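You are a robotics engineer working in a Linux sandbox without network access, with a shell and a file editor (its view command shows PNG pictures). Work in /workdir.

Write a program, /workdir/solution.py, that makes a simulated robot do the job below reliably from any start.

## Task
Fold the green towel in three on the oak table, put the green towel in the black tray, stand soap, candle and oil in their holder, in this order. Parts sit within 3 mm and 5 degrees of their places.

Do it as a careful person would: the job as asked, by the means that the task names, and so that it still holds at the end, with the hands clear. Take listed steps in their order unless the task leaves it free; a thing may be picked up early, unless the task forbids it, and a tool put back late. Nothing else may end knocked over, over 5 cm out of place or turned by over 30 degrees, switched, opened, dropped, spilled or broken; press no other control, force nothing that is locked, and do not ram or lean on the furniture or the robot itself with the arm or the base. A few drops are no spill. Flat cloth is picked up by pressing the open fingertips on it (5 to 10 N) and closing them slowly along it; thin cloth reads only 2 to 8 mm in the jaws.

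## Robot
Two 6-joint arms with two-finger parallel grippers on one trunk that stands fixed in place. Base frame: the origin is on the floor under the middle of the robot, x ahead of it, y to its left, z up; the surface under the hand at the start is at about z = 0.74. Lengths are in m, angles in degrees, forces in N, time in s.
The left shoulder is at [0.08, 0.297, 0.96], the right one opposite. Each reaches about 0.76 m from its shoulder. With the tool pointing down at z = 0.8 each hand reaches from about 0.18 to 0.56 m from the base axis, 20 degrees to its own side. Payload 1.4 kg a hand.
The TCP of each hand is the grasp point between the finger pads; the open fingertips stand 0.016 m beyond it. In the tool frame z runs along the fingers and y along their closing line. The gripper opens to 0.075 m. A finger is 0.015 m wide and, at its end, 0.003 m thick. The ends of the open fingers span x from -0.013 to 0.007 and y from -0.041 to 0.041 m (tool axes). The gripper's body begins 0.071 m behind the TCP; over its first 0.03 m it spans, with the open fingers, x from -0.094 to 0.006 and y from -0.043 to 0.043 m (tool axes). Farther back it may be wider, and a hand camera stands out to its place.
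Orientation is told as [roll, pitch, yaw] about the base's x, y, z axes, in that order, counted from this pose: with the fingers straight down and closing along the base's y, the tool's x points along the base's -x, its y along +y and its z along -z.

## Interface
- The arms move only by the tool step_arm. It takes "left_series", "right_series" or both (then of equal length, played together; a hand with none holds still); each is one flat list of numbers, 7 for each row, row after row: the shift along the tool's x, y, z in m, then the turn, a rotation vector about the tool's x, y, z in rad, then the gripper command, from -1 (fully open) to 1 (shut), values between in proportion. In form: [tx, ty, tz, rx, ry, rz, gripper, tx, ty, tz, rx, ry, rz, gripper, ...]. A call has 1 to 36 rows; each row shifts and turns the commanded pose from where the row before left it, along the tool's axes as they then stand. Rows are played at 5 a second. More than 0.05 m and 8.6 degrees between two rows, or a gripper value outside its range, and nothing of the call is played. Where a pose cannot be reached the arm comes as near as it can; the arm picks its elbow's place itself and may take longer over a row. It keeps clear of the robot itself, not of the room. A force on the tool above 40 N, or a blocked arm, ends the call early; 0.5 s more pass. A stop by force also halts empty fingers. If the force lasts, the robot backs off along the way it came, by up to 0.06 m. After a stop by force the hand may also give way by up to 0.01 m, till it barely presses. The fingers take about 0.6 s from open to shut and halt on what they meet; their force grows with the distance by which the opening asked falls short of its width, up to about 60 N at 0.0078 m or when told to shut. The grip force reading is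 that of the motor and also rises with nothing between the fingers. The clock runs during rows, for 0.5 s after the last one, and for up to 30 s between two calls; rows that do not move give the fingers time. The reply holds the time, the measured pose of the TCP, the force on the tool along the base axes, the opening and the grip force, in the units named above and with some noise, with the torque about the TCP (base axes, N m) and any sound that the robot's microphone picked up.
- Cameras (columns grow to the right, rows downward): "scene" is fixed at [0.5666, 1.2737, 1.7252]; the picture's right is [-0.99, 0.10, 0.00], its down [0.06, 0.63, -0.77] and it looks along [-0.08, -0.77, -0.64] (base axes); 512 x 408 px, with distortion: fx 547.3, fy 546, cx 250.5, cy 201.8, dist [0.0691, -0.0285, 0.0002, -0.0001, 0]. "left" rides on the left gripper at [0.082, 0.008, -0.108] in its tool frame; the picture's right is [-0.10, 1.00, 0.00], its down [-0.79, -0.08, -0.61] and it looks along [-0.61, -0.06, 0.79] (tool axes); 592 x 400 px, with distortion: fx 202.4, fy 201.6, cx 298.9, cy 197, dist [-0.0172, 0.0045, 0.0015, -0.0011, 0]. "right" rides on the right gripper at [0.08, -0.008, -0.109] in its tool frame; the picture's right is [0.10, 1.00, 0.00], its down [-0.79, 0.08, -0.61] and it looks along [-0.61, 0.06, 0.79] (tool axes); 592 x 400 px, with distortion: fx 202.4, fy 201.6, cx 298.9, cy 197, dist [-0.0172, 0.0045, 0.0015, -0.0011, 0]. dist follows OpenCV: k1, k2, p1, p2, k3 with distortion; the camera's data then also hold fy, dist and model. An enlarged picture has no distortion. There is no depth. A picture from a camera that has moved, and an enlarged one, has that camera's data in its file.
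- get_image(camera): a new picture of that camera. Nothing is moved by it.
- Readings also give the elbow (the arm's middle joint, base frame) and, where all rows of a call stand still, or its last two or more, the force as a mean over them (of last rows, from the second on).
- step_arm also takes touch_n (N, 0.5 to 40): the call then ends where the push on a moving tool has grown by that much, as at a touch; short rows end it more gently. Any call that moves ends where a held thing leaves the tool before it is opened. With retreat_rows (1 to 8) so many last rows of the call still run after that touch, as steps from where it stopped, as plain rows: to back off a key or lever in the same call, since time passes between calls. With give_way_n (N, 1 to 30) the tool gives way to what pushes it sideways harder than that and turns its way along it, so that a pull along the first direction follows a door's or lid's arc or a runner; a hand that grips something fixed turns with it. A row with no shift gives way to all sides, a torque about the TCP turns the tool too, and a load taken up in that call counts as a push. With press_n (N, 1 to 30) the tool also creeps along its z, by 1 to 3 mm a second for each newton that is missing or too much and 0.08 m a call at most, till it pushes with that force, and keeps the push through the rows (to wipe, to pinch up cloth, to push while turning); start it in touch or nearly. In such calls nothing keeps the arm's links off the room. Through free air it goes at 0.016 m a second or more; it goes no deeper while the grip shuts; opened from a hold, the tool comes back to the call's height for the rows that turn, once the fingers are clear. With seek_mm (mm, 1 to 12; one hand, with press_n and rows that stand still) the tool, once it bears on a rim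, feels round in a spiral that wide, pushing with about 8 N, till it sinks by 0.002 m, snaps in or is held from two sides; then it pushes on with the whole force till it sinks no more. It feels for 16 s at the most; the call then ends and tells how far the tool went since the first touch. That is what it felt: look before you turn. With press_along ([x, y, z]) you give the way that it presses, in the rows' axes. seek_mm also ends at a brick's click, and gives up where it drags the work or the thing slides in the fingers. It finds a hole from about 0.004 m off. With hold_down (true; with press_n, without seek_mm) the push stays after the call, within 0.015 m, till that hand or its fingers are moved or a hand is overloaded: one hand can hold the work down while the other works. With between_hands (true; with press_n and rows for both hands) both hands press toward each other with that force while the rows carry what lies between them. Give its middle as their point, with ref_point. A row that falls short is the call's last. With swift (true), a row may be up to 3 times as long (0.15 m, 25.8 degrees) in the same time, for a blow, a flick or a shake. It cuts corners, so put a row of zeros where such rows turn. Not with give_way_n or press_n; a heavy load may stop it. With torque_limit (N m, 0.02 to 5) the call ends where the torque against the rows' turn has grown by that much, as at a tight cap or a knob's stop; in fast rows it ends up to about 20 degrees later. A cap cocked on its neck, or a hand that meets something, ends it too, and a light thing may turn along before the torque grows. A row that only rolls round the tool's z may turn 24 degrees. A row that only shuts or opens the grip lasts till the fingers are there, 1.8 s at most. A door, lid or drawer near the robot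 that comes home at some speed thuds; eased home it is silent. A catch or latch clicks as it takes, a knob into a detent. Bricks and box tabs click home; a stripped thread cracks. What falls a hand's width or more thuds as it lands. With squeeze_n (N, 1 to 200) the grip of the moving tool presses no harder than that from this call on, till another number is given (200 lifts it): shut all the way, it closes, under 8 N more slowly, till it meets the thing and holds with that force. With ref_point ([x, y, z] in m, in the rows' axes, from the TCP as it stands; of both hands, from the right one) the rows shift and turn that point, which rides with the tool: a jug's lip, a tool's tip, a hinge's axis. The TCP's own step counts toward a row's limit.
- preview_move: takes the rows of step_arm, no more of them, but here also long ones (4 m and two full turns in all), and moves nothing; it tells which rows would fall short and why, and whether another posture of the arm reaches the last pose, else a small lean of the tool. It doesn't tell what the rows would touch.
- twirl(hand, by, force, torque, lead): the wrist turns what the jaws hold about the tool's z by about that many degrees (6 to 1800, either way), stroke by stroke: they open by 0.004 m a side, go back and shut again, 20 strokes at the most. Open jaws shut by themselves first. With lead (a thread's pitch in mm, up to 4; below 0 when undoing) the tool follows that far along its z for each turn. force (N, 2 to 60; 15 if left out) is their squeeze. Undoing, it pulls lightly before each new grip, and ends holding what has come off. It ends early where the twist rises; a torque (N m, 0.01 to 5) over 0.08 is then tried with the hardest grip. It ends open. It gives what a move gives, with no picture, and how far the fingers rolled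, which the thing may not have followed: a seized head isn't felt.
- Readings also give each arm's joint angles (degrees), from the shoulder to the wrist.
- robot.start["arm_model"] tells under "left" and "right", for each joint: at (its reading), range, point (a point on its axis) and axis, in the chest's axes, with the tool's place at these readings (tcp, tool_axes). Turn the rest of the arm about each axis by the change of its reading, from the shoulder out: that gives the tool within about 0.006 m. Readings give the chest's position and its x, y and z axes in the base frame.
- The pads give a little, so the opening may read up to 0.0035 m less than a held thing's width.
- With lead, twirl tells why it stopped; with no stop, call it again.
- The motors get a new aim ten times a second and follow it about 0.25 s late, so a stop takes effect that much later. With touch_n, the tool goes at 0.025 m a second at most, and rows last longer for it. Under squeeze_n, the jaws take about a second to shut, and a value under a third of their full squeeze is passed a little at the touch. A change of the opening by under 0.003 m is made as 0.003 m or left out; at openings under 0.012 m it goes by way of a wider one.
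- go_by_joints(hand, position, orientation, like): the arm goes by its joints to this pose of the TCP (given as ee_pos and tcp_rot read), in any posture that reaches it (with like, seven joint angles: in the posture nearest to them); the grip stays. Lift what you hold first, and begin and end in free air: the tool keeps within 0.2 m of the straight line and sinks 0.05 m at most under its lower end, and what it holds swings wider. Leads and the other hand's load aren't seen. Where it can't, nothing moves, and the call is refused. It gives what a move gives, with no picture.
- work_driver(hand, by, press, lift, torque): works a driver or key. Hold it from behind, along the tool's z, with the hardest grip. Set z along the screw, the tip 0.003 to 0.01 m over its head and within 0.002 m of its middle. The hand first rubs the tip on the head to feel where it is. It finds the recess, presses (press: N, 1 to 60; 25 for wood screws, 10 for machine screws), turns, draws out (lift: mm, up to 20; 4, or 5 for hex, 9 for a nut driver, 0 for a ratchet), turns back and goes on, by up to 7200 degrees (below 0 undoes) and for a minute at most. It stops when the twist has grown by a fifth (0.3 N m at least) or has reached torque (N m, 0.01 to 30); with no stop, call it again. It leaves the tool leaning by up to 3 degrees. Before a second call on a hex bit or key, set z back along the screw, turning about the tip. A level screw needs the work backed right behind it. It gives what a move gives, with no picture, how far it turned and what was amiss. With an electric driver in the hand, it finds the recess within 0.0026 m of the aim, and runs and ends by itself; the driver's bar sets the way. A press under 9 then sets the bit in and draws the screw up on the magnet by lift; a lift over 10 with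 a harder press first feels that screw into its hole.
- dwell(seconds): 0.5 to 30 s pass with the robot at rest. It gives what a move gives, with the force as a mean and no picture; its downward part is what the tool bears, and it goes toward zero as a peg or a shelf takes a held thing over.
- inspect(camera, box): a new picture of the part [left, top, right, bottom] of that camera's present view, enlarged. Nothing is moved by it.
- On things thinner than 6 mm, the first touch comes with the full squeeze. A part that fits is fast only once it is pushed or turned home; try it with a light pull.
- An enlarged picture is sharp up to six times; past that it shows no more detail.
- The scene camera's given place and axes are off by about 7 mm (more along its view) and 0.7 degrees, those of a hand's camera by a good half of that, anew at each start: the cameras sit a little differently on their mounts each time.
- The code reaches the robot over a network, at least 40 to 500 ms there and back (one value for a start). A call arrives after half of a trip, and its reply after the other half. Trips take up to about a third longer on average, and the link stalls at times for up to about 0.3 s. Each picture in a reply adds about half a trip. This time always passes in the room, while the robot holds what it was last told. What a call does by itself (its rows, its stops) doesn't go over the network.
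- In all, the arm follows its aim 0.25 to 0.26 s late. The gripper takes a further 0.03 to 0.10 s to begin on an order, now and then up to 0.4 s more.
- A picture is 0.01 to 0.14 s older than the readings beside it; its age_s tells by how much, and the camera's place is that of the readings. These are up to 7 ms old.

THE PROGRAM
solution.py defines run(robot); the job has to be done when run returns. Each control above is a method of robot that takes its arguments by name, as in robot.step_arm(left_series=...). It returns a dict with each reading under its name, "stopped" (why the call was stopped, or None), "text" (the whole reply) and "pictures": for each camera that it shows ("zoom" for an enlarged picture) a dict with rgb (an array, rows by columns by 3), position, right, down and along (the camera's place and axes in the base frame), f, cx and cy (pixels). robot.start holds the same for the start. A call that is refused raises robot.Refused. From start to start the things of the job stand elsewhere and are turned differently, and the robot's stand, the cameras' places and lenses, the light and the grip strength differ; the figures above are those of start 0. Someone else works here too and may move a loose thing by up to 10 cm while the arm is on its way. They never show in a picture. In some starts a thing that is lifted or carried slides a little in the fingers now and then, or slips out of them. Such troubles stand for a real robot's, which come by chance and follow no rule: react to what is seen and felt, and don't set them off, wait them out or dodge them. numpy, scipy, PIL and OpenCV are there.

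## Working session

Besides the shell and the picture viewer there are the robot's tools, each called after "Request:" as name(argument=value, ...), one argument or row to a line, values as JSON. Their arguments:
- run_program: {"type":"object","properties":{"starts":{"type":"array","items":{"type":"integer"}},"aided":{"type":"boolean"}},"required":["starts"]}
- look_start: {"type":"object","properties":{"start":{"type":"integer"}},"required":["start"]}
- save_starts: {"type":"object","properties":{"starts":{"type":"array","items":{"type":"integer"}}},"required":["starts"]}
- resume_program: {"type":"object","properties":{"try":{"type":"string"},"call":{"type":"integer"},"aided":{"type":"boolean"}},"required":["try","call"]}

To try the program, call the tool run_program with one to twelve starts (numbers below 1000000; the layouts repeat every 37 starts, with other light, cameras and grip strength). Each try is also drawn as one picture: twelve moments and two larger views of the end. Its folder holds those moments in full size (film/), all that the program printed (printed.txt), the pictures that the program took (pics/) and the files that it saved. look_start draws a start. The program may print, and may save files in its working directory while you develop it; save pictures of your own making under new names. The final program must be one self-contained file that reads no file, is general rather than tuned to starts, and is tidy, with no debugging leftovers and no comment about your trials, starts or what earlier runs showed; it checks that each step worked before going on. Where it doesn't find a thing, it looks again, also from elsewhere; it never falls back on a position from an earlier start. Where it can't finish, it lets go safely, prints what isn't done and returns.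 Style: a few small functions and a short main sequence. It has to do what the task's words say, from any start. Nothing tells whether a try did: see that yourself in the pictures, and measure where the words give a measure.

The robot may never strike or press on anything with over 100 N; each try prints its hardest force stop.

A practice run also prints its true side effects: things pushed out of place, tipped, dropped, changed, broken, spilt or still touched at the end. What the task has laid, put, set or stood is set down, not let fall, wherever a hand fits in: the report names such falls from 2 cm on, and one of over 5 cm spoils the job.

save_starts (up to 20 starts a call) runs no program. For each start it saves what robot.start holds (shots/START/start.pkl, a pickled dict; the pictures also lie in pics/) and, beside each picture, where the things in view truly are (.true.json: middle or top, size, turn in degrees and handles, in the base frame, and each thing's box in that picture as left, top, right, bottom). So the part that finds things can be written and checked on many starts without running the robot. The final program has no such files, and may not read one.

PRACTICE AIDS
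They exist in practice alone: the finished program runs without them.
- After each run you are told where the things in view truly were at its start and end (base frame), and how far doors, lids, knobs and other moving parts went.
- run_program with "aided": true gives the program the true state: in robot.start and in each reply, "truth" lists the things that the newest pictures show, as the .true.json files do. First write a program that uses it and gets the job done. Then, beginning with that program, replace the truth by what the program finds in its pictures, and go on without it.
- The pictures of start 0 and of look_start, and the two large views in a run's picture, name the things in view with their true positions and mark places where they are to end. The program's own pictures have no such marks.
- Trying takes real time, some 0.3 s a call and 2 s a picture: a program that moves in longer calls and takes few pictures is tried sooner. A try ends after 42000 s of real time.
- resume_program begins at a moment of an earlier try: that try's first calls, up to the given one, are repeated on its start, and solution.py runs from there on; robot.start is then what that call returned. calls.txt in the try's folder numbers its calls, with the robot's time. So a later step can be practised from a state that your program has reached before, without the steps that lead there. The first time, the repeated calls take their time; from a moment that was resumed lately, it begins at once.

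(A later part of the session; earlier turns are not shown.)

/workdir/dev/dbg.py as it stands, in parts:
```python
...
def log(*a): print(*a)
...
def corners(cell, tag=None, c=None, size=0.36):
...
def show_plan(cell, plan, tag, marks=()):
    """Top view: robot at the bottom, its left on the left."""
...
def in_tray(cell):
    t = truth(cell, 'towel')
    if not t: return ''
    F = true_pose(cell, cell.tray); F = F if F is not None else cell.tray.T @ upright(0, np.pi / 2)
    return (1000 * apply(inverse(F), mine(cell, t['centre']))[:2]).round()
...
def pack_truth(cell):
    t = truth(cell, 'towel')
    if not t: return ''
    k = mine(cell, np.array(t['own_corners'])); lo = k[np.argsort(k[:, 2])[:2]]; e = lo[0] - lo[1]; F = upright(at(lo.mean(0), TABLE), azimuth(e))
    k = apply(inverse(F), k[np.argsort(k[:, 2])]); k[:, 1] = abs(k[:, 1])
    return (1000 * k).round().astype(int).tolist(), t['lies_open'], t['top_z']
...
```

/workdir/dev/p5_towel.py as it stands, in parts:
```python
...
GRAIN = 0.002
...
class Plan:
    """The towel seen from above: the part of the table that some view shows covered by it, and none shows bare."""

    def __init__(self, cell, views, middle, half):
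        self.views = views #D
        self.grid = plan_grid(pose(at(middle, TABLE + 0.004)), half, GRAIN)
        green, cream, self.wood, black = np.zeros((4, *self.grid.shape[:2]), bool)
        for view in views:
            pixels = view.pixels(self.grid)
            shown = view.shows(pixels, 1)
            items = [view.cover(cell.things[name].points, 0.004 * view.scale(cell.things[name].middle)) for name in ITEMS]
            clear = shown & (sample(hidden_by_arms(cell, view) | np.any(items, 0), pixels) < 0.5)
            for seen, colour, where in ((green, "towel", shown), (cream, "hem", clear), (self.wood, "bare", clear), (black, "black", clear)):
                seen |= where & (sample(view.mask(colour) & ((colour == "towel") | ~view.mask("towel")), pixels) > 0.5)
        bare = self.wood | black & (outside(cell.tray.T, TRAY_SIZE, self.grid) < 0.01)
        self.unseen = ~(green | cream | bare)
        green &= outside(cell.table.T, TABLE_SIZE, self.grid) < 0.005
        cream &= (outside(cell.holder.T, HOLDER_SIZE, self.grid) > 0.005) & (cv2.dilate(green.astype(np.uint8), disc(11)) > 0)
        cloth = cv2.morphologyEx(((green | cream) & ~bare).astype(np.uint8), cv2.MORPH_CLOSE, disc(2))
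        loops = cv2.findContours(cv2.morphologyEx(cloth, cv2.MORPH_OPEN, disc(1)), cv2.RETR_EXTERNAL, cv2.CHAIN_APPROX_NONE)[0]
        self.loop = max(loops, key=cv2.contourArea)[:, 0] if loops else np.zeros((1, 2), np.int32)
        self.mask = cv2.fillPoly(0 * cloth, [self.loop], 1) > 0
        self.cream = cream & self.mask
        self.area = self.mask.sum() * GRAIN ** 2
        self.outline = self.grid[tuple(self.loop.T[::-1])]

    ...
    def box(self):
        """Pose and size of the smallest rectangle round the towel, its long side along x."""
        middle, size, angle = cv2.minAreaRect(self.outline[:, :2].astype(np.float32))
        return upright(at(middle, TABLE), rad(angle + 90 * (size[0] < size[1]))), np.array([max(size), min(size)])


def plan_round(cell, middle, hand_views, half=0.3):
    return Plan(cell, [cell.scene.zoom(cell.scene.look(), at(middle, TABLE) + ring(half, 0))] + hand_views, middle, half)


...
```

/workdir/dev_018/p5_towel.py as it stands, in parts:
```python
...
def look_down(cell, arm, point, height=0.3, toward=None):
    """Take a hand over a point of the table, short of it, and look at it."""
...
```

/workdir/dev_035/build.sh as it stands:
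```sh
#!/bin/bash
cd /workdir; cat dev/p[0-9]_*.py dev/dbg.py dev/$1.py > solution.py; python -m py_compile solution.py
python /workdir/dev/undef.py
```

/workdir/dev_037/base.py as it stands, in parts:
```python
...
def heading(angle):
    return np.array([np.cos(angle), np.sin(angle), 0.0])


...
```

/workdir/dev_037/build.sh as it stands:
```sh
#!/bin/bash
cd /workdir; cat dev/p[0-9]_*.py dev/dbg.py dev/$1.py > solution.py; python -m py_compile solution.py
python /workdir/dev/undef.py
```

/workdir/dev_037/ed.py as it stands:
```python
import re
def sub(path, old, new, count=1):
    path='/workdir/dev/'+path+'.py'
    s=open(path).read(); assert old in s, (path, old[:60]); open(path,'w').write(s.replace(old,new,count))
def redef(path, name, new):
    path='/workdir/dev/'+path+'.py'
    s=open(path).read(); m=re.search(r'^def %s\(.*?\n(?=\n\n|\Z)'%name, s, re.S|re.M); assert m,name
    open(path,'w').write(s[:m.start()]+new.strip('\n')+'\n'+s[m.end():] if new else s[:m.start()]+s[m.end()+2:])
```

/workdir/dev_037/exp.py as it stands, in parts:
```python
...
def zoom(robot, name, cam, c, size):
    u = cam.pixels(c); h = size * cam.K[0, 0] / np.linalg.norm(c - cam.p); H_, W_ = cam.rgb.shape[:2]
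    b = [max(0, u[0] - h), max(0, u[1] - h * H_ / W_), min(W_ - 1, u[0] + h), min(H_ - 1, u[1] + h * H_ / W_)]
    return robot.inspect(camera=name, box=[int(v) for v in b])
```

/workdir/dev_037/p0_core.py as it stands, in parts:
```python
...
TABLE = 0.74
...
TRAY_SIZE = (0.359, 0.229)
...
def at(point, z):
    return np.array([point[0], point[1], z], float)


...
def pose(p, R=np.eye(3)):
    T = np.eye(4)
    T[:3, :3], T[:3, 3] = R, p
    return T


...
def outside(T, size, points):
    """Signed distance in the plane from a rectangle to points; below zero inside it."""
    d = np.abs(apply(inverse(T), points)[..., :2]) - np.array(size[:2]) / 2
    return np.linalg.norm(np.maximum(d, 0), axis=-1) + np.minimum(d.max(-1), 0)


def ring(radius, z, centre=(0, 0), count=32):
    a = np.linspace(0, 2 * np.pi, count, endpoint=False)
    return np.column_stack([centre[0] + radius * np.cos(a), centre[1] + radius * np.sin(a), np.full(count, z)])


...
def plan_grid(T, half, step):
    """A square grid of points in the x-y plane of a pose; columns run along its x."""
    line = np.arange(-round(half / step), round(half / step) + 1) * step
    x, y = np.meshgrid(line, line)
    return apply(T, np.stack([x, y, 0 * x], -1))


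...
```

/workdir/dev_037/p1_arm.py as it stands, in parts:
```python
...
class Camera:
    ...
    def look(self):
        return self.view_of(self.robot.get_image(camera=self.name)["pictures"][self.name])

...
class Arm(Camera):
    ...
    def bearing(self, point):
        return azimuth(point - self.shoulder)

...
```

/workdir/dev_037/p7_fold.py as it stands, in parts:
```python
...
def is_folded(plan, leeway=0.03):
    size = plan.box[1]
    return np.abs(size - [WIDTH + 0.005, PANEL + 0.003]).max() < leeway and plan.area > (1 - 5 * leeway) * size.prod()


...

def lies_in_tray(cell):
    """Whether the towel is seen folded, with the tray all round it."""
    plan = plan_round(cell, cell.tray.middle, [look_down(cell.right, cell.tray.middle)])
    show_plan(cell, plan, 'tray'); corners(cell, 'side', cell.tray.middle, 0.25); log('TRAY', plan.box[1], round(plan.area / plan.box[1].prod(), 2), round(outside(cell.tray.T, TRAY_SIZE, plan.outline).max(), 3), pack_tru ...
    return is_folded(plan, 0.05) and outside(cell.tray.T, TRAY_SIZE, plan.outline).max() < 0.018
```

View /workdir/tmp/a.png

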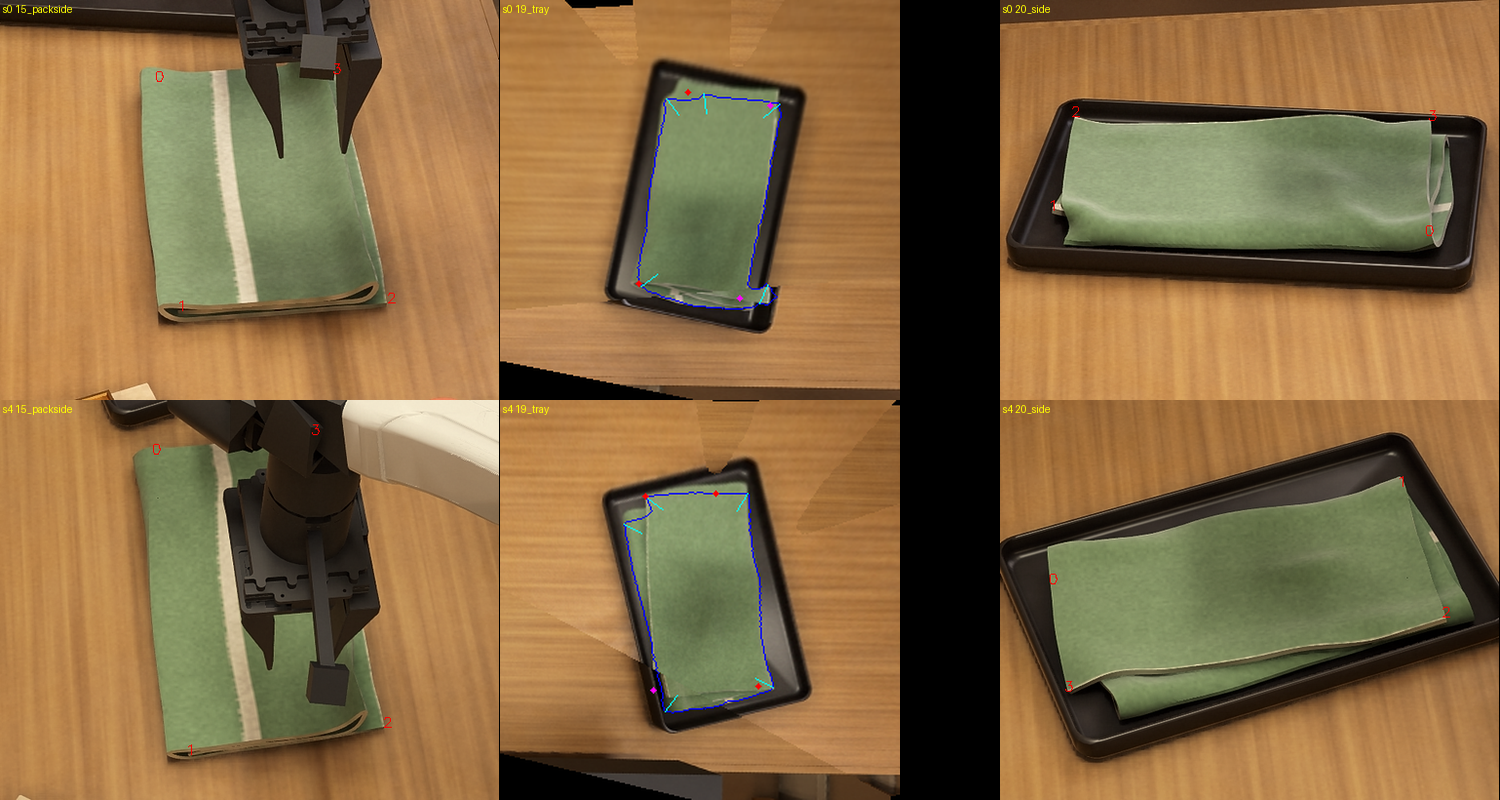

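```bash
cd /workdir/dev && python - <<'E'
from ed import *
sub('p5_towel','def __init__(self, cell, views, middle, half):','def __init__(self, cell, views, middle, half, height=0.004):')
sub('p5_towel','plan_grid(pose(at(middle, TABLE + 0.004)), half, GRAIN)','plan_grid(pose(at(middle, TABLE + height)), half, GRAIN)')
redef('p5_towel','plan_round','''def plan_round(cell, middle, hand_views, height=0.004):
    overview = cell.scene.zoom(cell.scene.look(), at(middle, TABLE) + ring(0.3, 0))
    return Plan(cell, [overview] + hand_views, middle, 0.3, height)
''')
redef('p7_fold','lies_in_tray','''def lies_in_tray(cell):
    """Whether the towel is seen folded, with the tray all round it."""
    middle = cell.tray.middle
    plan = plan_round(cell, middle, [look_down(cell.right, middle - 0.06 * heading(cell.right.bearing(middle)))], 0.02)
    overhang = np.mean(outside(cell.tray.T, TRAY_SIZE, plan.grid[plan.mask]) > 0.005)
    show_plan(cell, plan, 'tray'); corners(cell, 'side', cell.tray.middle, 0.25); log('TRAY', plan.box[1], round(plan.area / plan.box[1].prod(), 2), round(overhang, 3), pack_truth(cell), in_tray(cell)) #D
    return is_folded(plan, 0.055) and overhang < 0.04
''')
E
grep -n "plan_round(" p*.py | grep -v "^p5_towel.py.*def"; ./build.sh x20
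```

```text
p5_towel.py:133:            return plan_round(cell, middle, [look_down(cell.right if middle[1] < 0.2 else cell.left, middle)])
p5_towel.py:150:    return plan_round(cell, apply(cell.lane, [distance, 0, 0]), [arm.look() for arm in cell.arms])
p5_towel.py:360:    plan = plan_round(cell, apply(away, [0.12, 0, 0]), [look_down(cell.left, apply(away, [0.1, 0.04, 0]), 0.25)])
p5_towel.py:384:    plan = plan_round(cell, apply(place, [0.1, -0.1, 0]), [look_down(arm, place[:3, 3], 0.22)])
p7_fold.py:124:        plan = plan_round(cell, place[:3, 3], [arm.look() for arm in cell.arms])
p7_fold.py:233:    plan = plan_round(cell, middle, [look_down(cell.right, middle - 0.06 * heading(cell.right.bearing(middle)))], 0.02)
```

Request:
run_program(
  starts=[1,2,5,6,7,9,11,14,18,20,21,22],
  aided=true,
)

```text
start 1: the program ran to its end; ended at 619 s after 339 calls; force stops 0; side effects: none; picture: runs/038_start1/film.png
truly, at the start (base frame, m): green towel middle [0.487, -0.124, 0.762], its own corners [[0.392, -0.044, 0.748], [0.483, -0.071, 0.743], [0.611, -0.223, 0.743], [0.501, -0.063, 0.742]], 27% lying open; oak table top [0.535, -0.08, 0.74], turned 90.0 degrees; guest tray top [0.424, -0.364, 0.745], turned -96.0 degrees; stone holder middle [0.586, 0.298, 0.755], turned -123.0 degrees; guest soap middle [0.436, 0.409, 0.77], turned -66.0 degrees; votive candle middle [0.318, 0.108, 0.767], turned 79.0 degrees; bath oil middle [0.352, 0.379, 0.782], turned 115.0 degrees; black tray middle [0.424, -0.364, 0.751], turned -96.0 degrees; black pebble middle [0.36, 0.781, 0.748], turned -93.0 degrees; red pebble middle [0.445, 0.788, 0.749], turned -95.0 degrees
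truly, at the end (base frame, m): green towel middle [0.415, -0.366, 0.756], its own corners [[0.571, -0.331, 0.754], [0.289, -0.281, 0.756], [0.273, -0.425, 0.77], [0.568, -0.444, 0.757]], 34% lying open; oak table top [0.535, -0.08, 0.74], turned 90.0 degrees; guest tray top [0.424, -0.364, 0.745], turned -96.0 degrees; stone holder middle [0.586, 0.298, 0.755], turned -123.0 degrees; guest soap middle [0.616, 0.279, 0.786], turned 57.0 degrees; votive candle middle [0.585, 0.333, 0.783], turned 140.0 degrees; bath oil middle [0.552, 0.282, 0.798], turned 126.0 degrees

start 2: the program ran to its end; ended at 986 s after 521 calls; force stops 0; side effects: none; picture: runs/038_start2/film.png
truly, at the start (base frame, m): green towel middle [0.449, -0.256, 0.768], its own corners [[0.366, -0.158, 0.749], [0.45, -0.19, 0.743], [0.549, -0.366, 0.745], [0.5, -0.192, 0.743]], 20% lying open; oak table top [0.485, -0.23, 0.74], turned 90.0 degrees; guest tray top [0.483, -0.527, 0.745], turned -81.0 degrees; stone holder middle [0.495, 0.221, 0.755], turned 19.0 degrees; guest soap middle [0.361, 0.308, 0.77], turned 167.0 degrees; votive candle middle [0.221, 0.019, 0.767], turned 157.0 degrees; bath oil middle [0.31, 0.051, 0.782], turned 117.0 degrees
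truly, at the end (base frame, m): green towel middle [0.449, -0.256, 0.768], its own corners [[0.366, -0.158, 0.749], [0.45, -0.19, 0.743], [0.549, -0.366, 0.745], [0.5, -0.192, 0.743]], 20% lying open; oak table top [0.485, -0.23, 0.74], turned 90.0 degrees; guest tray top [0.483, -0.527, 0.745], turned -81.0 degrees; stone holder middle [0.508, 0.255, 0.755], turned 16.0 degrees; guest soap middle [0.497, 0.289, 0.786], turned -164.0 degrees; votive candle middle [0.233, -0.064, 0.767], turned 168.0 degrees; bath oil middle [0.362, 0.229, 0.782], turned 140.0 degrees; black pebble middle [0.31, 0.631, 0.748], turned -93.0 degrees

start 5: the program ran to its end; ended at 902 s after 425 calls; force stops 0; side effects: none; picture: runs/038_start5/film.png
truly, at the start (base frame, m): green towel middle [0.397, -0.396, 0.767], its own corners [[0.335, -0.284, 0.748], [0.423, -0.357, 0.743], [0.445, -0.537, 0.747], [0.429, -0.342, 0.748]], 21% lying open; oak table top [0.485, -0.33, 0.74], turned 90.0 degrees; guest tray top [0.355, -0.763, 0.745], turned -83.0 degrees; stone holder middle [0.618, -0.02, 0.755], turned 7.0 degrees; guest soap middle [0.258, 0.164, 0.77], turned -63.0 degrees; votive candle middle [0.42, 0.029, 0.767], turned 154.0 degrees; bath oil middle [0.253, 0.029, 0.782], turned 84.0 degrees; black pebble middle [0.309, 0.531, 0.748], turned -93.0 degrees; red pebble middle [0.395, 0.538, 0.749], turned -95.0 degrees; candle cup middle [0.48, 0.53, 0.746], turned 90.0 degrees; candle cup middle [0.48, 0.61, 0.746], turned 90.0 degrees; grey pebble middle [0.31, 0.674, 0.749], turned -86.0 degrees; white pebble middle [0.394, 0.685, 0.748], turned -84.0 degrees; tea light middle [0.555, 0.61, 0.748], turned 90.0 degrees; yellow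 pebble middle [0.48, 0.706, 0.748], turned -88.0 degrees
truly, at the end (base frame, m): green towel middle [0.351, -0.763, 0.754], its own corners [[0.498, -0.804, 0.753], [0.21, -0.844, 0.757], [0.215, -0.69, 0.774], [0.511, -0.688, 0.767]], 36% lying open; oak table top [0.485, -0.33, 0.74], turned 90.0 degrees; guest tray top [0.355, -0.763, 0.745], turned -83.0 degrees; stone holder middle [0.619, -0.02, 0.755], turned 7.0 degrees; guest soap middle [0.615, 0.015, 0.786], turned -174.0 degrees; votive candle middle [0.595, -0.043, 0.783], turned 175.0 degrees; bath oil middle [0.655, -0.036, 0.798], turned 102.0 degrees

start 6: the program ran to its end; ended at 514 s after 290 calls; force stops 0; side effects: none; picture: runs/038_start6/film.png
truly, at the start (base frame, m): green towel middle [0.605, -0.077, 0.766], its own corners [[0.525, 0.022, 0.75], [0.62, -0.018, 0.743], [0.687, -0.197, 0.746], [0.606, 0.013, 0.743]], 19% lying open; guest tray top [0.557, -0.501, 0.745], turned -88.0 degrees; stone holder middle [0.418, 0.226, 0.755], turned 162.0 degrees; guest soap middle [0.451, 0.429, 0.77], turned 35.0 degrees; votive candle middle [0.47, 0.349, 0.767], turned 36.0 degrees; bath oil middle [0.495, 0.116, 0.782], turned -87.0 degrees; black pebble middle [0.459, 0.781, 0.748], turned -93.0 degrees; red pebble middle [0.545, 0.789, 0.749], turned -95.0 degrees
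truly, at the end (base frame, m): green towel middle [0.554, -0.463, 0.76], its own corners [[0.71, -0.472, 0.751], [0.44, -0.557, 0.757], [0.41, -0.401, 0.765], [0.684, -0.414, 0.748]], 32% lying open; oak table top [0.635, -0.08, 0.74], turned 90.0 degrees; stone holder middle [0.418, 0.226, 0.755], turned 162.0 degrees; guest soap middle [0.408, 0.193, 0.786], turned -18.0 degrees; votive candle middle [0.452, 0.237, 0.783], turned 46.0 degrees; bath oil middle [0.394, 0.255, 0.798], turned -100.0 degrees

start 7: the program ran to its end; ended at 314 s after 169 calls; force stops 0; side effects: none; picture: runs/038_start7/film.png
truly, at the start (base frame, m): green towel middle [0.499, -0.104, 0.767], its own corners [[0.389, -0.048, 0.748], [0.488, -0.049, 0.743], [0.633, -0.169, 0.743], [0.49, -0.038, 0.743]], 20% lying open; oak table top [0.535, -0.08, 0.74], turned 90.0 degrees; guest tray top [0.41, -0.38, 0.745], turned -78.0 degrees; stone holder middle [0.416, 0.319, 0.755], turned 80.0 degrees; guest soap middle [0.458, 0.11, 0.77], turned 178.0 degrees; votive candle middle [0.263, 0.16, 0.767], turned 29.0 degrees; bath oil middle [0.318, 0.295, 0.782], turned 87.0 degrees; black tray middle [0.41, -0.38, 0.751], turned -78.0 degrees
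truly, at the end (base frame, m): green towel middle [0.499, -0.104, 0.767], its own corners [[0.389, -0.048, 0.748], [0.488, -0.049, 0.743], [0.633, -0.169, 0.743], [0.49, -0.038, 0.743]], 20% lying open; oak table top [0.535, -0.08, 0.74], turned 90.0 degrees; guest tray top [0.41, -0.38, 0.745], turned -78.0 degrees; stone holder middle [0.416, 0.319, 0.755], turned 80.0 degrees; guest soap middle [0.458, 0.11, 0.77], turned 178.0 degrees; votive candle middle [0.263, 0.16, 0.767], turned 29.0 degrees; bath oil middle [0.318, 0.295, 0.782], turned 87.0 degrees
EXC

start 9: the program ran to its end; ended at 747 s after 371 calls; force stops 0; side effects: none; picture: runs/038_start9/film.png
truly, at the start (base frame, m): green towel middle [0.592, -0.071, 0.766], its own corners [[0.498, 0.009, 0.746], [0.585, -0.012, 0.743], [0.704, -0.171, 0.744], [0.615, -0.007, 0.743]], 20% lying open; guest tray top [0.53, -0.383, 0.745], turned -73.0 degrees; stone holder middle [0.738, 0.379, 0.755], turned -12.0 degrees; guest soap middle [0.537, 0.248, 0.77], turned 114.0 degrees; votive candle middle [0.373, 0.225, 0.767], turned -131.0 degrees; bath oil middle [0.512, 0.148, 0.782], turned -179.0 degrees; black pebble middle [0.459, 0.781, 0.748], turned -93.0 degrees
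truly, at the end (base frame, m): green towel middle [0.592, -0.071, 0.766], its own corners [[0.498, 0.009, 0.746], [0.585, -0.012, 0.743], [0.704, -0.171, 0.744], [0.615, -0.007, 0.743]], 20% lying open; guest tray top [0.53, -0.383, 0.745], turned -73.0 degrees; stone holder middle [0.74, 0.379, 0.755], turned -11.0 degrees; guest soap middle [0.537, 0.248, 0.77], turned 114.0 degrees; votive candle middle [0.709, 0.365, 0.783], turned -56.0 degrees; bath oil middle [0.512, 0.148, 0.782], turned -179.0 degrees

start 11: the program ran to its end; ended at 1092 s after 643 calls; force stops 0; side effects: none; picture: runs/038_start11/film.png
truly, at the start (base frame, m): green towel middle [0.382, -0.141, 0.77], its own corners [[0.313, -0.024, 0.748], [0.412, -0.091, 0.743], [0.445, -0.27, 0.743], [0.434, -0.096, 0.753]], 19% lying open; oak table top [0.485, -0.13, 0.74], turned 90.0 degrees; guest tray top [0.46, -0.472, 0.745], turned -81.0 degrees; stone holder middle [0.561, 0.3, 0.755], turned -90.0 degrees; guest soap middle [0.314, 0.153, 0.77], turned 59.0 degrees; votive candle middle [0.432, 0.199, 0.767], turned -56.0 degrees; bath oil middle [0.393, 0.057, 0.782], turned -24.0 degrees; black tray middle [0.46, -0.472, 0.751], turned -81.0 degrees
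truly, at the end (base frame, m): green towel middle [0.459, -0.439, 0.757], its own corners [[0.619, -0.436, 0.754], [0.349, -0.554, 0.754], [0.305, -0.402, 0.77], [0.586, -0.327, 0.762]], 34% lying open; oak table top [0.485, -0.13, 0.74], turned 90.0 degrees; guest tray top [0.46, -0.472, 0.745], turned -81.0 degrees; stone holder middle [0.561, 0.3, 0.755], turned -90.0 degrees; guest soap middle [0.629, 0.298, 0.764], turned -90.0 degrees; votive candle middle [0.432, 0.199, 0.767], turned -56.0 degrees; bath oil middle [0.344, 0.23, 0.782], turned -6.0 degrees; black pebble middle [0.309, 0.731, 0.748], turned -93.0 degrees

start 14: the program ran to its end; ended at 545 s after 328 calls; force stops 0; side effects: none; picture: runs/038_start14/film.png
truly, at the start (base frame, m): green towel middle [0.451, -0.462, 0.771], its own corners [[0.401, -0.348, 0.745], [0.481, -0.419, 0.743], [0.513, -0.597, 0.743], [0.479, -0.404, 0.752]], 17% lying open; oak table top [0.535, -0.38, 0.74], turned 90.0 degrees; guest tray top [0.488, -0.755, 0.745], turned -101.0 degrees; stone holder middle [0.401, 0.046, 0.755], turned 89.0 degrees; guest soap middle [0.356, -0.156, 0.77], turned -73.0 degrees; votive candle middle [0.472, -0.171, 0.767], turned -62.0 degrees; bath oil middle [0.218, -0.051, 0.782], turned 90.0 degrees
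truly, at the end (base frame, m): green towel middle [0.493, -0.748, 0.754], its own corners [[0.334, -0.78, 0.759], [0.621, -0.843, 0.754], [0.672, -0.704, 0.748], [0.385, -0.637, 0.765]], 37% lying open; oak table top [0.535, -0.38, 0.74], turned 90.0 degrees; guest tray top [0.488, -0.755, 0.745], turned -101.0 degrees; stone holder middle [0.401, 0.046, 0.755], turned 89.0 degrees; guest soap middle [0.367, 0.047, 0.786], turned -91.0 degrees; votive candle middle [0.421, 0.017, 0.783], turned -109.0 degrees; bath oil middle [0.423, 0.079, 0.798], turned 80.0 degrees

start 18: the program ran to its end; ended at 951 s after 566 calls; force stops 0; side effects: none; picture: runs/038_start18/film.png
truly, at the start (base frame, m): green towel middle [0.404, -0.349, 0.767], its own corners [[0.285, -0.282, 0.746], [0.391, -0.284, 0.743], [0.532, -0.421, 0.743], [0.428, -0.317, 0.743]], 20% lying open; oak table top [0.535, -0.33, 0.74], turned 90.0 degrees; guest tray top [0.478, -0.636, 0.745], turned -107.0 degrees; stone holder middle [0.59, -0.019, 0.755], turned 128.0 degrees; guest soap middle [0.365, 0.143, 0.77], turned 18.0 degrees; votive candle middle [0.322, -0.031, 0.767], turned 43.0 degrees; bath oil middle [0.368, 0.052, 0.782], turned 8.0 degrees; black pebble middle [0.36, 0.531, 0.748], turned -93.0 degrees; red pebble middle [0.445, 0.538, 0.749], turned -95.0 degrees; candle cup middle [0.53, 0.53, 0.746], turned 90.0 degrees; grey pebble middle [0.361, 0.674, 0.749], turned -86.0 degrees; candle cup middle [0.53, 0.61, 0.746], turned 90.0 degrees; white pebble middle [0.444, 0.685, 0.748], turned -84.0 degrees; black tray middle [0.478, -0.636, 0.751], turned -107.0 degrees; tea light middle [0.605, 0.61, 0.748], turned 90.0 degrees;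 yellow pebble middle [0.53, 0.706, 0.748], turned -88.0 degrees
truly, at the end (base frame, m): green towel middle [0.456, -0.253, 0.751], its own corners [[0.213, -0.238, 0.743], [0.276, -0.366, 0.753], [0.522, -0.324, 0.743], [0.665, -0.326, 0.743]], 41% lying open; oak table top [0.535, -0.33, 0.74], turned 90.0 degrees; guest tray top [0.478, -0.636, 0.745], turned -107.0 degrees; stone holder middle [0.591, -0.019, 0.755], turned 128.0 degrees; guest soap middle [0.564, -0.041, 0.786], turned -52.0 degrees; votive candle middle [0.623, -0.029, 0.783], turned 19.0 degrees; bath oil middle [0.587, 0.02, 0.798], turned -11.0 degrees; black pebble middle [0.36, 0.531, 0.748], turned -93.0 degrees; grey pebble middle [0.361, 0.674, 0.749], turned -86.0 degrees

start 20: the program ran to its end; ended at 614 s after 299 calls; force stops 0; side effects: none; picture: runs/038_start20/film.png
truly, at the start (base frame, m): green towel middle [0.535, -0.011, 0.767], its own corners [[0.423, 0.062, 0.757], [0.543, 0.038, 0.743], [0.638, -0.114, 0.743], [0.548, 0.044, 0.743]], 20% lying open; oak table top [0.585, -0.03, 0.74], turned 90.0 degrees; guest tray top [0.482, -0.352, 0.745], turned -103.0 degrees; stone holder middle [0.59, 0.181, 0.755], turned 109.0 degrees; guest soap middle [0.285, 0.407, 0.77], turned -149.0 degrees; votive candle middle [0.361, 0.151, 0.767], turned 83.0 degrees; bath oil middle [0.451, 0.228, 0.782], turned -89.0 degrees; black tray middle [0.482, -0.352, 0.751], turned -103.0 degrees
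truly, at the end (base frame, m): green towel middle [0.484, -0.362, 0.754], its own corners [[0.367, -0.263, 0.756], [0.649, -0.35, 0.754], [0.625, -0.459, 0.77], [0.334, -0.41, 0.771]], 36% lying open; oak table top [0.585, -0.03, 0.74], turned 90.0 degrees; guest tray top [0.482, -0.352, 0.745], turned -103.0 degrees; stone holder middle [0.59, 0.181, 0.755], turned 109.0 degrees; guest soap middle [0.556, 0.17, 0.786], turned -71.0 degrees; votive candle middle [0.619, 0.161, 0.783], turned 102.0 degrees; bath oil middle [0.599, 0.219, 0.798], turned -111.0 degrees

start 21: the program ran to its end; ended at 660 s after 393 calls; force stops 0; side effects: none; picture: runs/038_start21/film.png
truly, at the start (base frame, m): green towel middle [0.503, 0.191, 0.768], its own corners [[0.401, 0.265, 0.745], [0.505, 0.252, 0.743], [0.629, 0.117, 0.743], [0.541, 0.252, 0.743]], 19% lying open; guest tray top [0.505, -0.233, 0.745], turned -103.0 degrees; stone holder middle [0.589, 0.544, 0.755], turned 175.0 degrees; guest soap middle [0.372, 0.333, 0.77], turned 121.0 degrees; votive candle middle [0.46, 0.564, 0.767], turned -11.0 degrees; bath oil middle [0.317, 0.602, 0.782], turned 137.0 degrees; black tray middle [0.505, -0.233, 0.751], turned -103.0 degrees
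truly, at the end (base frame, m): green towel middle [0.498, -0.239, 0.755], its own corners [[0.384, -0.139, 0.757], [0.661, -0.235, 0.75], [0.641, -0.35, 0.757], [0.352, -0.29, 0.766]], 36% lying open; oak table top [0.585, 0.17, 0.74], turned 90.0 degrees; guest tray top [0.505, -0.233, 0.745], turned -103.0 degrees; stone holder middle [0.589, 0.544, 0.755], turned 175.0 degrees; guest soap middle [0.586, 0.509, 0.786], turned 174.0 degrees; votive candle middle [0.619, 0.562, 0.783], turned -35.0 degrees; bath oil middle [0.558, 0.567, 0.798], turned 129.0 degrees

start 22: the program ran to its end; ended at 383 s after 234 calls; force stops 0; side effects: none; picture: runs/038_start22/film.png
truly, at the start (base frame, m): green towel middle [0.53, -0.266, 0.769], its own corners [[0.424, -0.198, 0.745], [0.516, -0.21, 0.743], [0.641, -0.357, 0.745], [0.522, -0.209, 0.743]], 20% lying open; oak table top [0.585, -0.23, 0.74], turned 90.0 degrees; guest tray top [0.541, -0.504, 0.745], turned -101.0 degrees; stone holder middle [0.58, 0.238, 0.755], turned -51.0 degrees; guest soap middle [0.315, 0.177, 0.77], turned 5.0 degrees; votive candle middle [0.385, 0.124, 0.767], turned -1.0 degrees; bath oil middle [0.49, 0.075, 0.782], turned -47.0 degrees; black tray middle [0.541, -0.504, 0.751], turned -101.0 degrees
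truly, at the end (base frame, m): green towel middle [0.585, -0.227, 0.751], its own corners [[0.414, -0.019, 0.743], [0.591, -0.019, 0.743], [0.666, -0.441, 0.752], [0.596, -0.302, 0.748]], 59% lying open; oak table top [0.585, -0.23, 0.74], turned 90.0 degrees; guest tray top [0.541, -0.504, 0.745], turned -101.0 degrees; stone holder middle [0.58, 0.238, 0.755], turned -51.0 degrees; guest soap middle [0.607, 0.261, 0.786], turned 128.0 degrees; votive candle middle [0.547, 0.247, 0.783], turned 50.0 degrees; bath oil middle [0.586, 0.199, 0.798], turned 63.0 degrees
```

```bash
cd /workdir && for s in 1 2 5 6 7 9 11 14 18 20 21 22; do echo "== $s"; grep -E "^(misfit|FAILED|TROUBLE|RESULT|VARIANT|Traceback|TRAY |[A-Za-z]*Error|    (holder|tray) )" runs/038_start$s/log.txt | cut -c1-230; done
```

```text
== 1
misfit 0.4425934871992944 [3, 1, 1, 1]
    tray [-0.7  1.7] -0.4
    holder [-0.2 -1. ] -0.4
VARIANT 40
TRAY [0.325 0.164] 0.92 0.0 ([[143, 0, 14], [-143, 0, 16], [160, 112, 17], [-134, 145, 30]], 0.34, 0.774) [ 3. -9.]
FAILED the soap does not stand in its seat ['step', 'stand_in_holder']
FAILED the soap is out of reach ['step', 'stand_in_holder', 'set_aside', 'way_aside']
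FAILED the soap is out of reach ['step', 'stand_in_holder', 'set_aside', 'way_aside']
FAILED the soap is out of reach ['step', 'stand_in_holder', 'set_aside', 'way_aside']
FAILED persist it failed too often ['persist']
RESULT [('soap', array([-0.4,  0.1]), np.float64(0.016), np.float64(0.0)), ('candle', array([-0.6,  0.9]), np.float64(0.0155), np.float64(83.0)), ('oil', array([-1.1,  0.8]), np.float64(0.016), np.float64(69.0))] ([[143, 0, 14], [
== 2
misfit 0.4101946463310039 [4, 0, 2, 1]
    tray [-5.8 -1.9] -0.3
    holder [ 1.2 -0.2] -0.0
VARIANT 55
FAILED the candle is not where it was ['clear_lane', 'set_aside', 'pick']
FAILED a hand did not get where it was sent ['clear_lane', 'set_aside', 'pick', 'move']
FAILED a hand did not get where it was sent ['clear_lane', 'set_aside', 'pick', 'move']
FAILED a hand did not get where it was sent ['clear_lane', 'set_aside', 'pick', 'move']
FAILED persist it failed too often ['persist']
FAILED a move was stopped: stopped in row 19 (left hand): the held thing left the tool; the commanded pose is now the measured one ['step', 'stand_in_holder', 'set_on_table', 'bring', 'move']
FAILED the item does not go into its seat ['step', 'stand_in_holder', 'feel_in']
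FAILED the holder is not where it was ['step', 'stand_in_holder', 'look_at_holder']
FAILED the holder is not where it was ['step', 'stand_in_holder', 'look_at_holder']
FAILED persist it failed too often ['persist']
FAILED the holder is not where it was ['step', 'stand_in_holder', 'look_at_holder']
FAILED the holder is not where it was ['step', 'stand_in_holder', 'look_at_holder']
FAILED the holder is not where it was ['step', 'stand_in_holder', 'look_at_holder']
FAILED the holder is not where it was ['step', 'stand_in_holder', 'look_at_holder']
FAILED persist it failed too often ['persist']
RESULT [('soap', array([-1.2,  0.3]), np.float64(0.016), np.float64(0.0)), ('candle', array([-324.1, -210. ]), np.float64(-0.0005), np.float64(-28.0)), ('oil', array([-180.5,   35.9]), np.float64(0.0), np.float64(-56.0))] ([[25, 0
== 5
misfit 0.36495572782548 [2, 1, 0, 0]
    tray [4.2 0.8] 0.2
    holder [1.1 2.4] 0.4
VARIANT 55
TRAY [0.326 0.175] 0.87 0.0 ([[145, 0, 13], [-145, 0, 17], [174, 113, 27], [-119, 152, 34]], 0.36, 0.774) [-0. -4.]
FAILED the candle does not stand in its seat ['step', 'stand_in_holder']
FAILED the candle is not where it was ['step', 'stand_in_holder', 'pick']
FAILED the candle is out of reach ['step', 'stand_in_holder', 'set_aside', 'way_aside']
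FAILED the candle is out of reach ['step', 'stand_in_holder', 'set_aside', 'way_aside']
FAILED persist it failed too often ['persist']
FAILED the oil does not stand in its seat ['step', 'stand_in_holder']
FAILED the oil is out of reach ['step', 'stand_in_holder', 'set_aside', 'way_aside']
FAILED the oil is out of reach ['step', 'stand_in_holder', 'set_aside', 'way_aside']
FAILED the oil is out of reach ['step', 'stand_in_holder', 'set_aside', 'way_aside']
FAILED persist it failed too often ['persist']
RESULT [('soap', array([ 0.3, -0.2]), np.float64(0.016), np.float64(-1.0)), ('candle', array([1.6, 0.9]), np.float64(0.0155), np.float64(-12.0)), ('oil', array([0.8, 0.3]), np.float64(0.016), np.float64(-85.0))] ([[145, 0, 13], [-
== 6
misfit 0.45950132645667796 [3, 1, 1, 0]
    tray [5.  2.5] -0.4
    holder [ 1.  -0.5] 0.6
VARIANT 25
TRAY [0.326 0.172] 0.79 0.009 ([[32, 0, 8], [-32, 0, 11], [1, 281, 17], [156, 245, 25]], 0.32, 0.783) [-38.  -2.]
FAILED the candle is not where it was ['step', 'stand_in_holder', 'pick']
RESULT [('soap', array([-0.7, -0.9]), np.float64(0.016), np.float64(0.0)), ('candle', array([-0.7, -0.2]), np.float64(0.0155), np.float64(64.0)), ('oil', array([-1.2,  0.4]), np.float64(0.016), np.float64(-82.0))] ([[32, 0, 8], [-
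== 7
misfit 0.6049024334665768 [3, 33, 0, 1]
misfit 0.5633209416047781 [3, 33, 1, 1]
misfit 0.611261747437285 [3, 33, 1, 1]
Traceback (most recent call last):
== 9
misfit 0.5970265993862228 [3, 1, 1, 1]
    tray [3.5 2.5] 0.5
    holder [-0.2  2.4] 0.7
VARIANT 25
FAILED the oil is out of reach ['clear_lane', 'set_aside', 'way_aside']
FAILED the oil is out of reach ['clear_lane', 'set_aside', 'way_aside']
FAILED the oil is out of reach ['clear_lane', 'set_aside', 'way_aside']
FAILED the oil is out of reach ['clear_lane', 'set_aside', 'way_aside']
FAILED persist it failed too often ['persist']
FAILED the soap is out of reach ['step', 'stand_in_holder', 'set_aside', 'way_aside']
FAILED the soap is out of reach ['step', 'stand_in_holder', 'set_aside', 'way_aside']
FAILED the soap is out of reach ['step', 'stand_in_holder', 'set_aside', 'way_aside']
FAILED the soap is out of reach ['step', 'stand_in_holder', 'set_aside', 'way_aside']
FAILED persist it failed too often ['persist']
FAILED the candle does not stand in its seat ['step', 'stand_in_holder']
FAILED the candle is out of reach ['step', 'stand_in_holder', 'set_aside', 'way_aside']
FAILED the candle is not where it was ['step', 'stand_in_holder', 'pick']
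FAILED the candle is out of reach ['step', 'stand_in_holder', 'set_aside', 'way_aside']
FAILED persist it failed too often ['persist']
FAILED the oil is out of reach ['step', 'stand_in_holder', 'set_aside', 'way_aside']
FAILED the oil is out of reach ['step', 'stand_in_holder', 'set_aside', 'way_aside']
FAILED the oil is out of reach ['step', 'stand_in_holder', 'set_aside', 'way_aside']
FAILED the oil is out of reach ['step', 'stand_in_holder', 'set_aside', 'way_aside']
FAILED persist it failed too often ['persist']
RESULT [('soap', array([-174.3, -202.7]), np.float64(0.0), np.float64(-55.0)), ('candle', array([0.4, 1.1]), np.float64(0.0155), np.float64(-45.0)), ('oil', array([-212.7, -249.7]), np.float64(0.0), np.float64(12.0))] ([[15, 0, 3]
== 11
misfit 0.4774885312671425 [1, 1, 1, 1]
    tray [ 7.  -0.1] 1.0
    holder [-2.1  2.9] 1.0
VARIANT 55
TRAY [0.328 0.175] 0.87 0.006 ([[147, 0, 14], [-147, 0, 14], [161, 113, 22], [-127, 157, 30]], 0.34, 0.781) [-33.   4.]
FAILED the soap does not stand in its seat ['step', 'stand_in_holder']
FAILED the soap is not to be seen ['step', 'find_loose_items', 'survey', 'find']
FAILED the soap is not to be seen ['step', 'find_loose_items', 'survey', 'find']
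FAILED the soap is not to be seen ['step', 'find_loose_items', 'survey', 'find']
FAILED persist it failed too often ['persist']
FAILED the soap is not to be seen ['step', 'find_loose_items', 'survey', 'find']
FAILED the soap is not to be seen ['step', 'find_loose_items', 'survey', 'find']
FAILED the soap is not to be seen ['step', 'find_loose_items', 'survey', 'find']
FAILED the soap is not to be seen ['step', 'find_loose_items', 'survey', 'find']
FAILED persist it failed too often ['persist']
FAILED the soap is not to be seen ['step', 'find_loose_items', 'survey', 'find']
FAILED the soap is not to be seen ['step', 'find_loose_items', 'survey', 'find']
FAILED the soap is not to be seen ['step', 'find_loose_items', 'survey', 'find']
FAILED the soap is not to be seen ['step', 'find_loose_items', 'survey', 'find']
FAILED persist it failed too often ['persist']
RESULT [('soap', array([ 2. , 32.6]), np.float64(-0.006), np.float64(0.0)), ('candle', array([ 129.2, -108.2]), np.float64(-0.0005), np.float64(34.0)), ('oil', array([  37. , -196.4]), np.float64(0.0), np.float64(84.0))] ([[147, 0
== 14
misfit 0.39032737131773265 [3, 1, 1, 1]
    tray [-0.4  2. ] 0.3
    holder [0.8 1.3] -0.2
VARIANT 55
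TRAY [0.324 0.188] 0.89 0.0 ([[74, 0, 8], [-74, 0, 14], [-114, 291, 19], [38, 293, 25]], 0.37, 0.768) [-8.  4.]
RESULT [('soap', array([ 0.4, -1.4]), np.float64(0.016), np.float64(0.0)), ('candle', array([-0.4,  0.3]), np.float64(0.0155), np.float64(-18.0)), ('oil', array([ 0.4, -0.8]), np.float64(0.016), np.float64(-9.0))] ([[74, 0, 8], [-
== 18
misfit 0.41369276265034133 [2, 1, 1, 1]
    tray [ 5.6 -0.3] -0.0
    holder [0.4 3.1] 0.1
VARIANT 25
TROUBLE a corner of the towel is out of reach
FAILED a corner of the towel is out of reach ['do_towel', 'fold_towel', 'spread_out', 'take_short_edge', 'pinch_tip', 'aim']
TROUBLE the towel does not lie flat
FAILED the towel does not lie flat ['do_towel', 'fold_towel', 'peg_third']
TROUBLE no second corner of the towel lies open
FAILED no second corner of the towel lies open ['do_towel', 'fold_towel', 'spread_out', 'take_short_edge', 'flap_tip']
TROUBLE the towel does not lie open
FAILED the towel does not lie open ['do_towel', 'fold_towel', 'peg_third']
FAILED persist it failed too often ['persist']
FAILED the soap does not stand in its seat ['step', 'stand_in_holder']
FAILED the soap is not where it was ['step', 'stand_in_holder', 'pick']
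FAILED the soap is not where it was ['step', 'stand_in_holder', 'pick']
FAILED the soap is not where it was ['step', 'stand_in_holder', 'pick']
FAILED persist it failed too often ['persist']
RESULT [('soap', array([-0.7, -0.6]), np.float64(0.016), np.float64(0.0)), ('candle', array([0.6, 1.7]), np.float64(0.0155), np.float64(71.0)), ('oil', array([ 0.2, -0.3]), np.float64(0.016), np.float64(41.0))] ([[160, 0, 3], [-16
== 20
misfit 0.38888512434135036 [2, 1, 1, 2]
    tray [ 0.1 -2.2] -0.4
    holder [-0.9 -0.2] -0.5
VARIANT 55
TRAY [0.317 0.182] 0.87 0.0 ([[148, 0, 14], [-148, 0, 16], [157, 111, 30], [-136, 150, 31]], 0.36, 0.772) [9. 4.]
RESULT [('soap', array([0.7, 0.3]), np.float64(0.016), np.float64(0.0)), ('candle', array([-0.2, -0.1]), np.float64(0.0155), np.float64(-7.0)), ('oil', array([-0. , -0.3]), np.float64(0.016), np.float64(-40.0))] ([[148, 0, 14], [-
== 21
misfit 0.42369078490995393 [3, 0, 1, 1]
    tray [-4.5  1.9] 0.1
    holder [ 0.7 -1.4] -0.7
VARIANT 25
TRAY [0.321 0.172] 0.92 0.0 ([[147, 0, 10], [-147, 0, 17], [165, 115, 17], [-127, 153, 26]], 0.36, 0.773) [ 7. -5.]
FAILED the soap does not stand in its seat ['step', 'stand_in_holder']
FAILED the soap is out of reach ['step', 'stand_in_holder', 'set_aside', 'way_aside']
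FAILED the soap is out of reach ['step', 'stand_in_holder', 'set_aside', 'way_aside']
FAILED the soap is out of reach ['step', 'stand_in_holder', 'set_aside', 'way_aside']
FAILED persist it failed too often ['persist']
FAILED the oil does not stand in its seat ['step', 'stand_in_holder']
FAILED the oil is out of reach ['step', 'stand_in_holder', 'set_aside', 'way_aside']
FAILED the oil is not where it was ['step', 'stand_in_holder', 'pick']
FAILED a move was stopped: stopped in row 5 (left hand): the held thing left the tool; the commanded pose is now the measured one ['step', 'stand_in_holder', 'bring', 'move']
FAILED persist it failed too often ['persist']
RESULT [('soap', array([-0.1, -0.3]), np.float64(0.016), np.float64(-1.0)), ('candle', array([-0.1,  0.3]), np.float64(0.0155), np.float64(-30.0)), ('oil', array([-0.1,  0.4]), np.float64(0.016), np.float64(-46.0))] ([[147, 0, 10]
== 22
misfit 0.41739532000928303 [2, 0, 1, 0]
    tray [2.1 1.4] 0.9
    holder [-0.1  0.7] 0.2
VARIANT 40
TROUBLE a hand did not get where it was sent
FAILED a hand did not get where it was sent ['do_towel', 'fold_towel', 'spread_out', 'take_short_edge', 'flap_tip', 'look_down', 'travel', 'move']
TROUBLE a hand did not get where it was sent
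FAILED a hand did not get where it was sent ['do_towel', 'fold_towel', 'spread_out', 'take_short_edge', 'draw_out', 'fetch_heap', 'find_towel', 'park', 'travel', 'move']
TROUBLE a hand did not get where it was sent
FAILED a hand did not get where it was sent ['do_towel', 'fold_towel', 'spread_out', 'take_short_edge', 'draw_out', 'fetch_heap', 'find_towel', 'park', 'travel', 'move']
TROUBLE a hand did not get where it was sent
FAILED a hand did not get where it was sent ['do_towel', 'fold_towel', 'spread_out', 'take_short_edge', 'draw_out', 'fetch_heap', 'find_towel', 'park', 'travel', 'move']
FAILED persist it failed too often ['persist']
RESULT [('soap', array([-0.9,  0.1]), np.float64(0.016), np.float64(-1.0)), ('candle', array([0.4, 0.8]), np.float64(0.0155), np.float64(-79.0)), ('oil', array([1.1, 0.7]), np.float64(0.016), np.float64(-66.0))] ([[88, 0, 3], [-89
```

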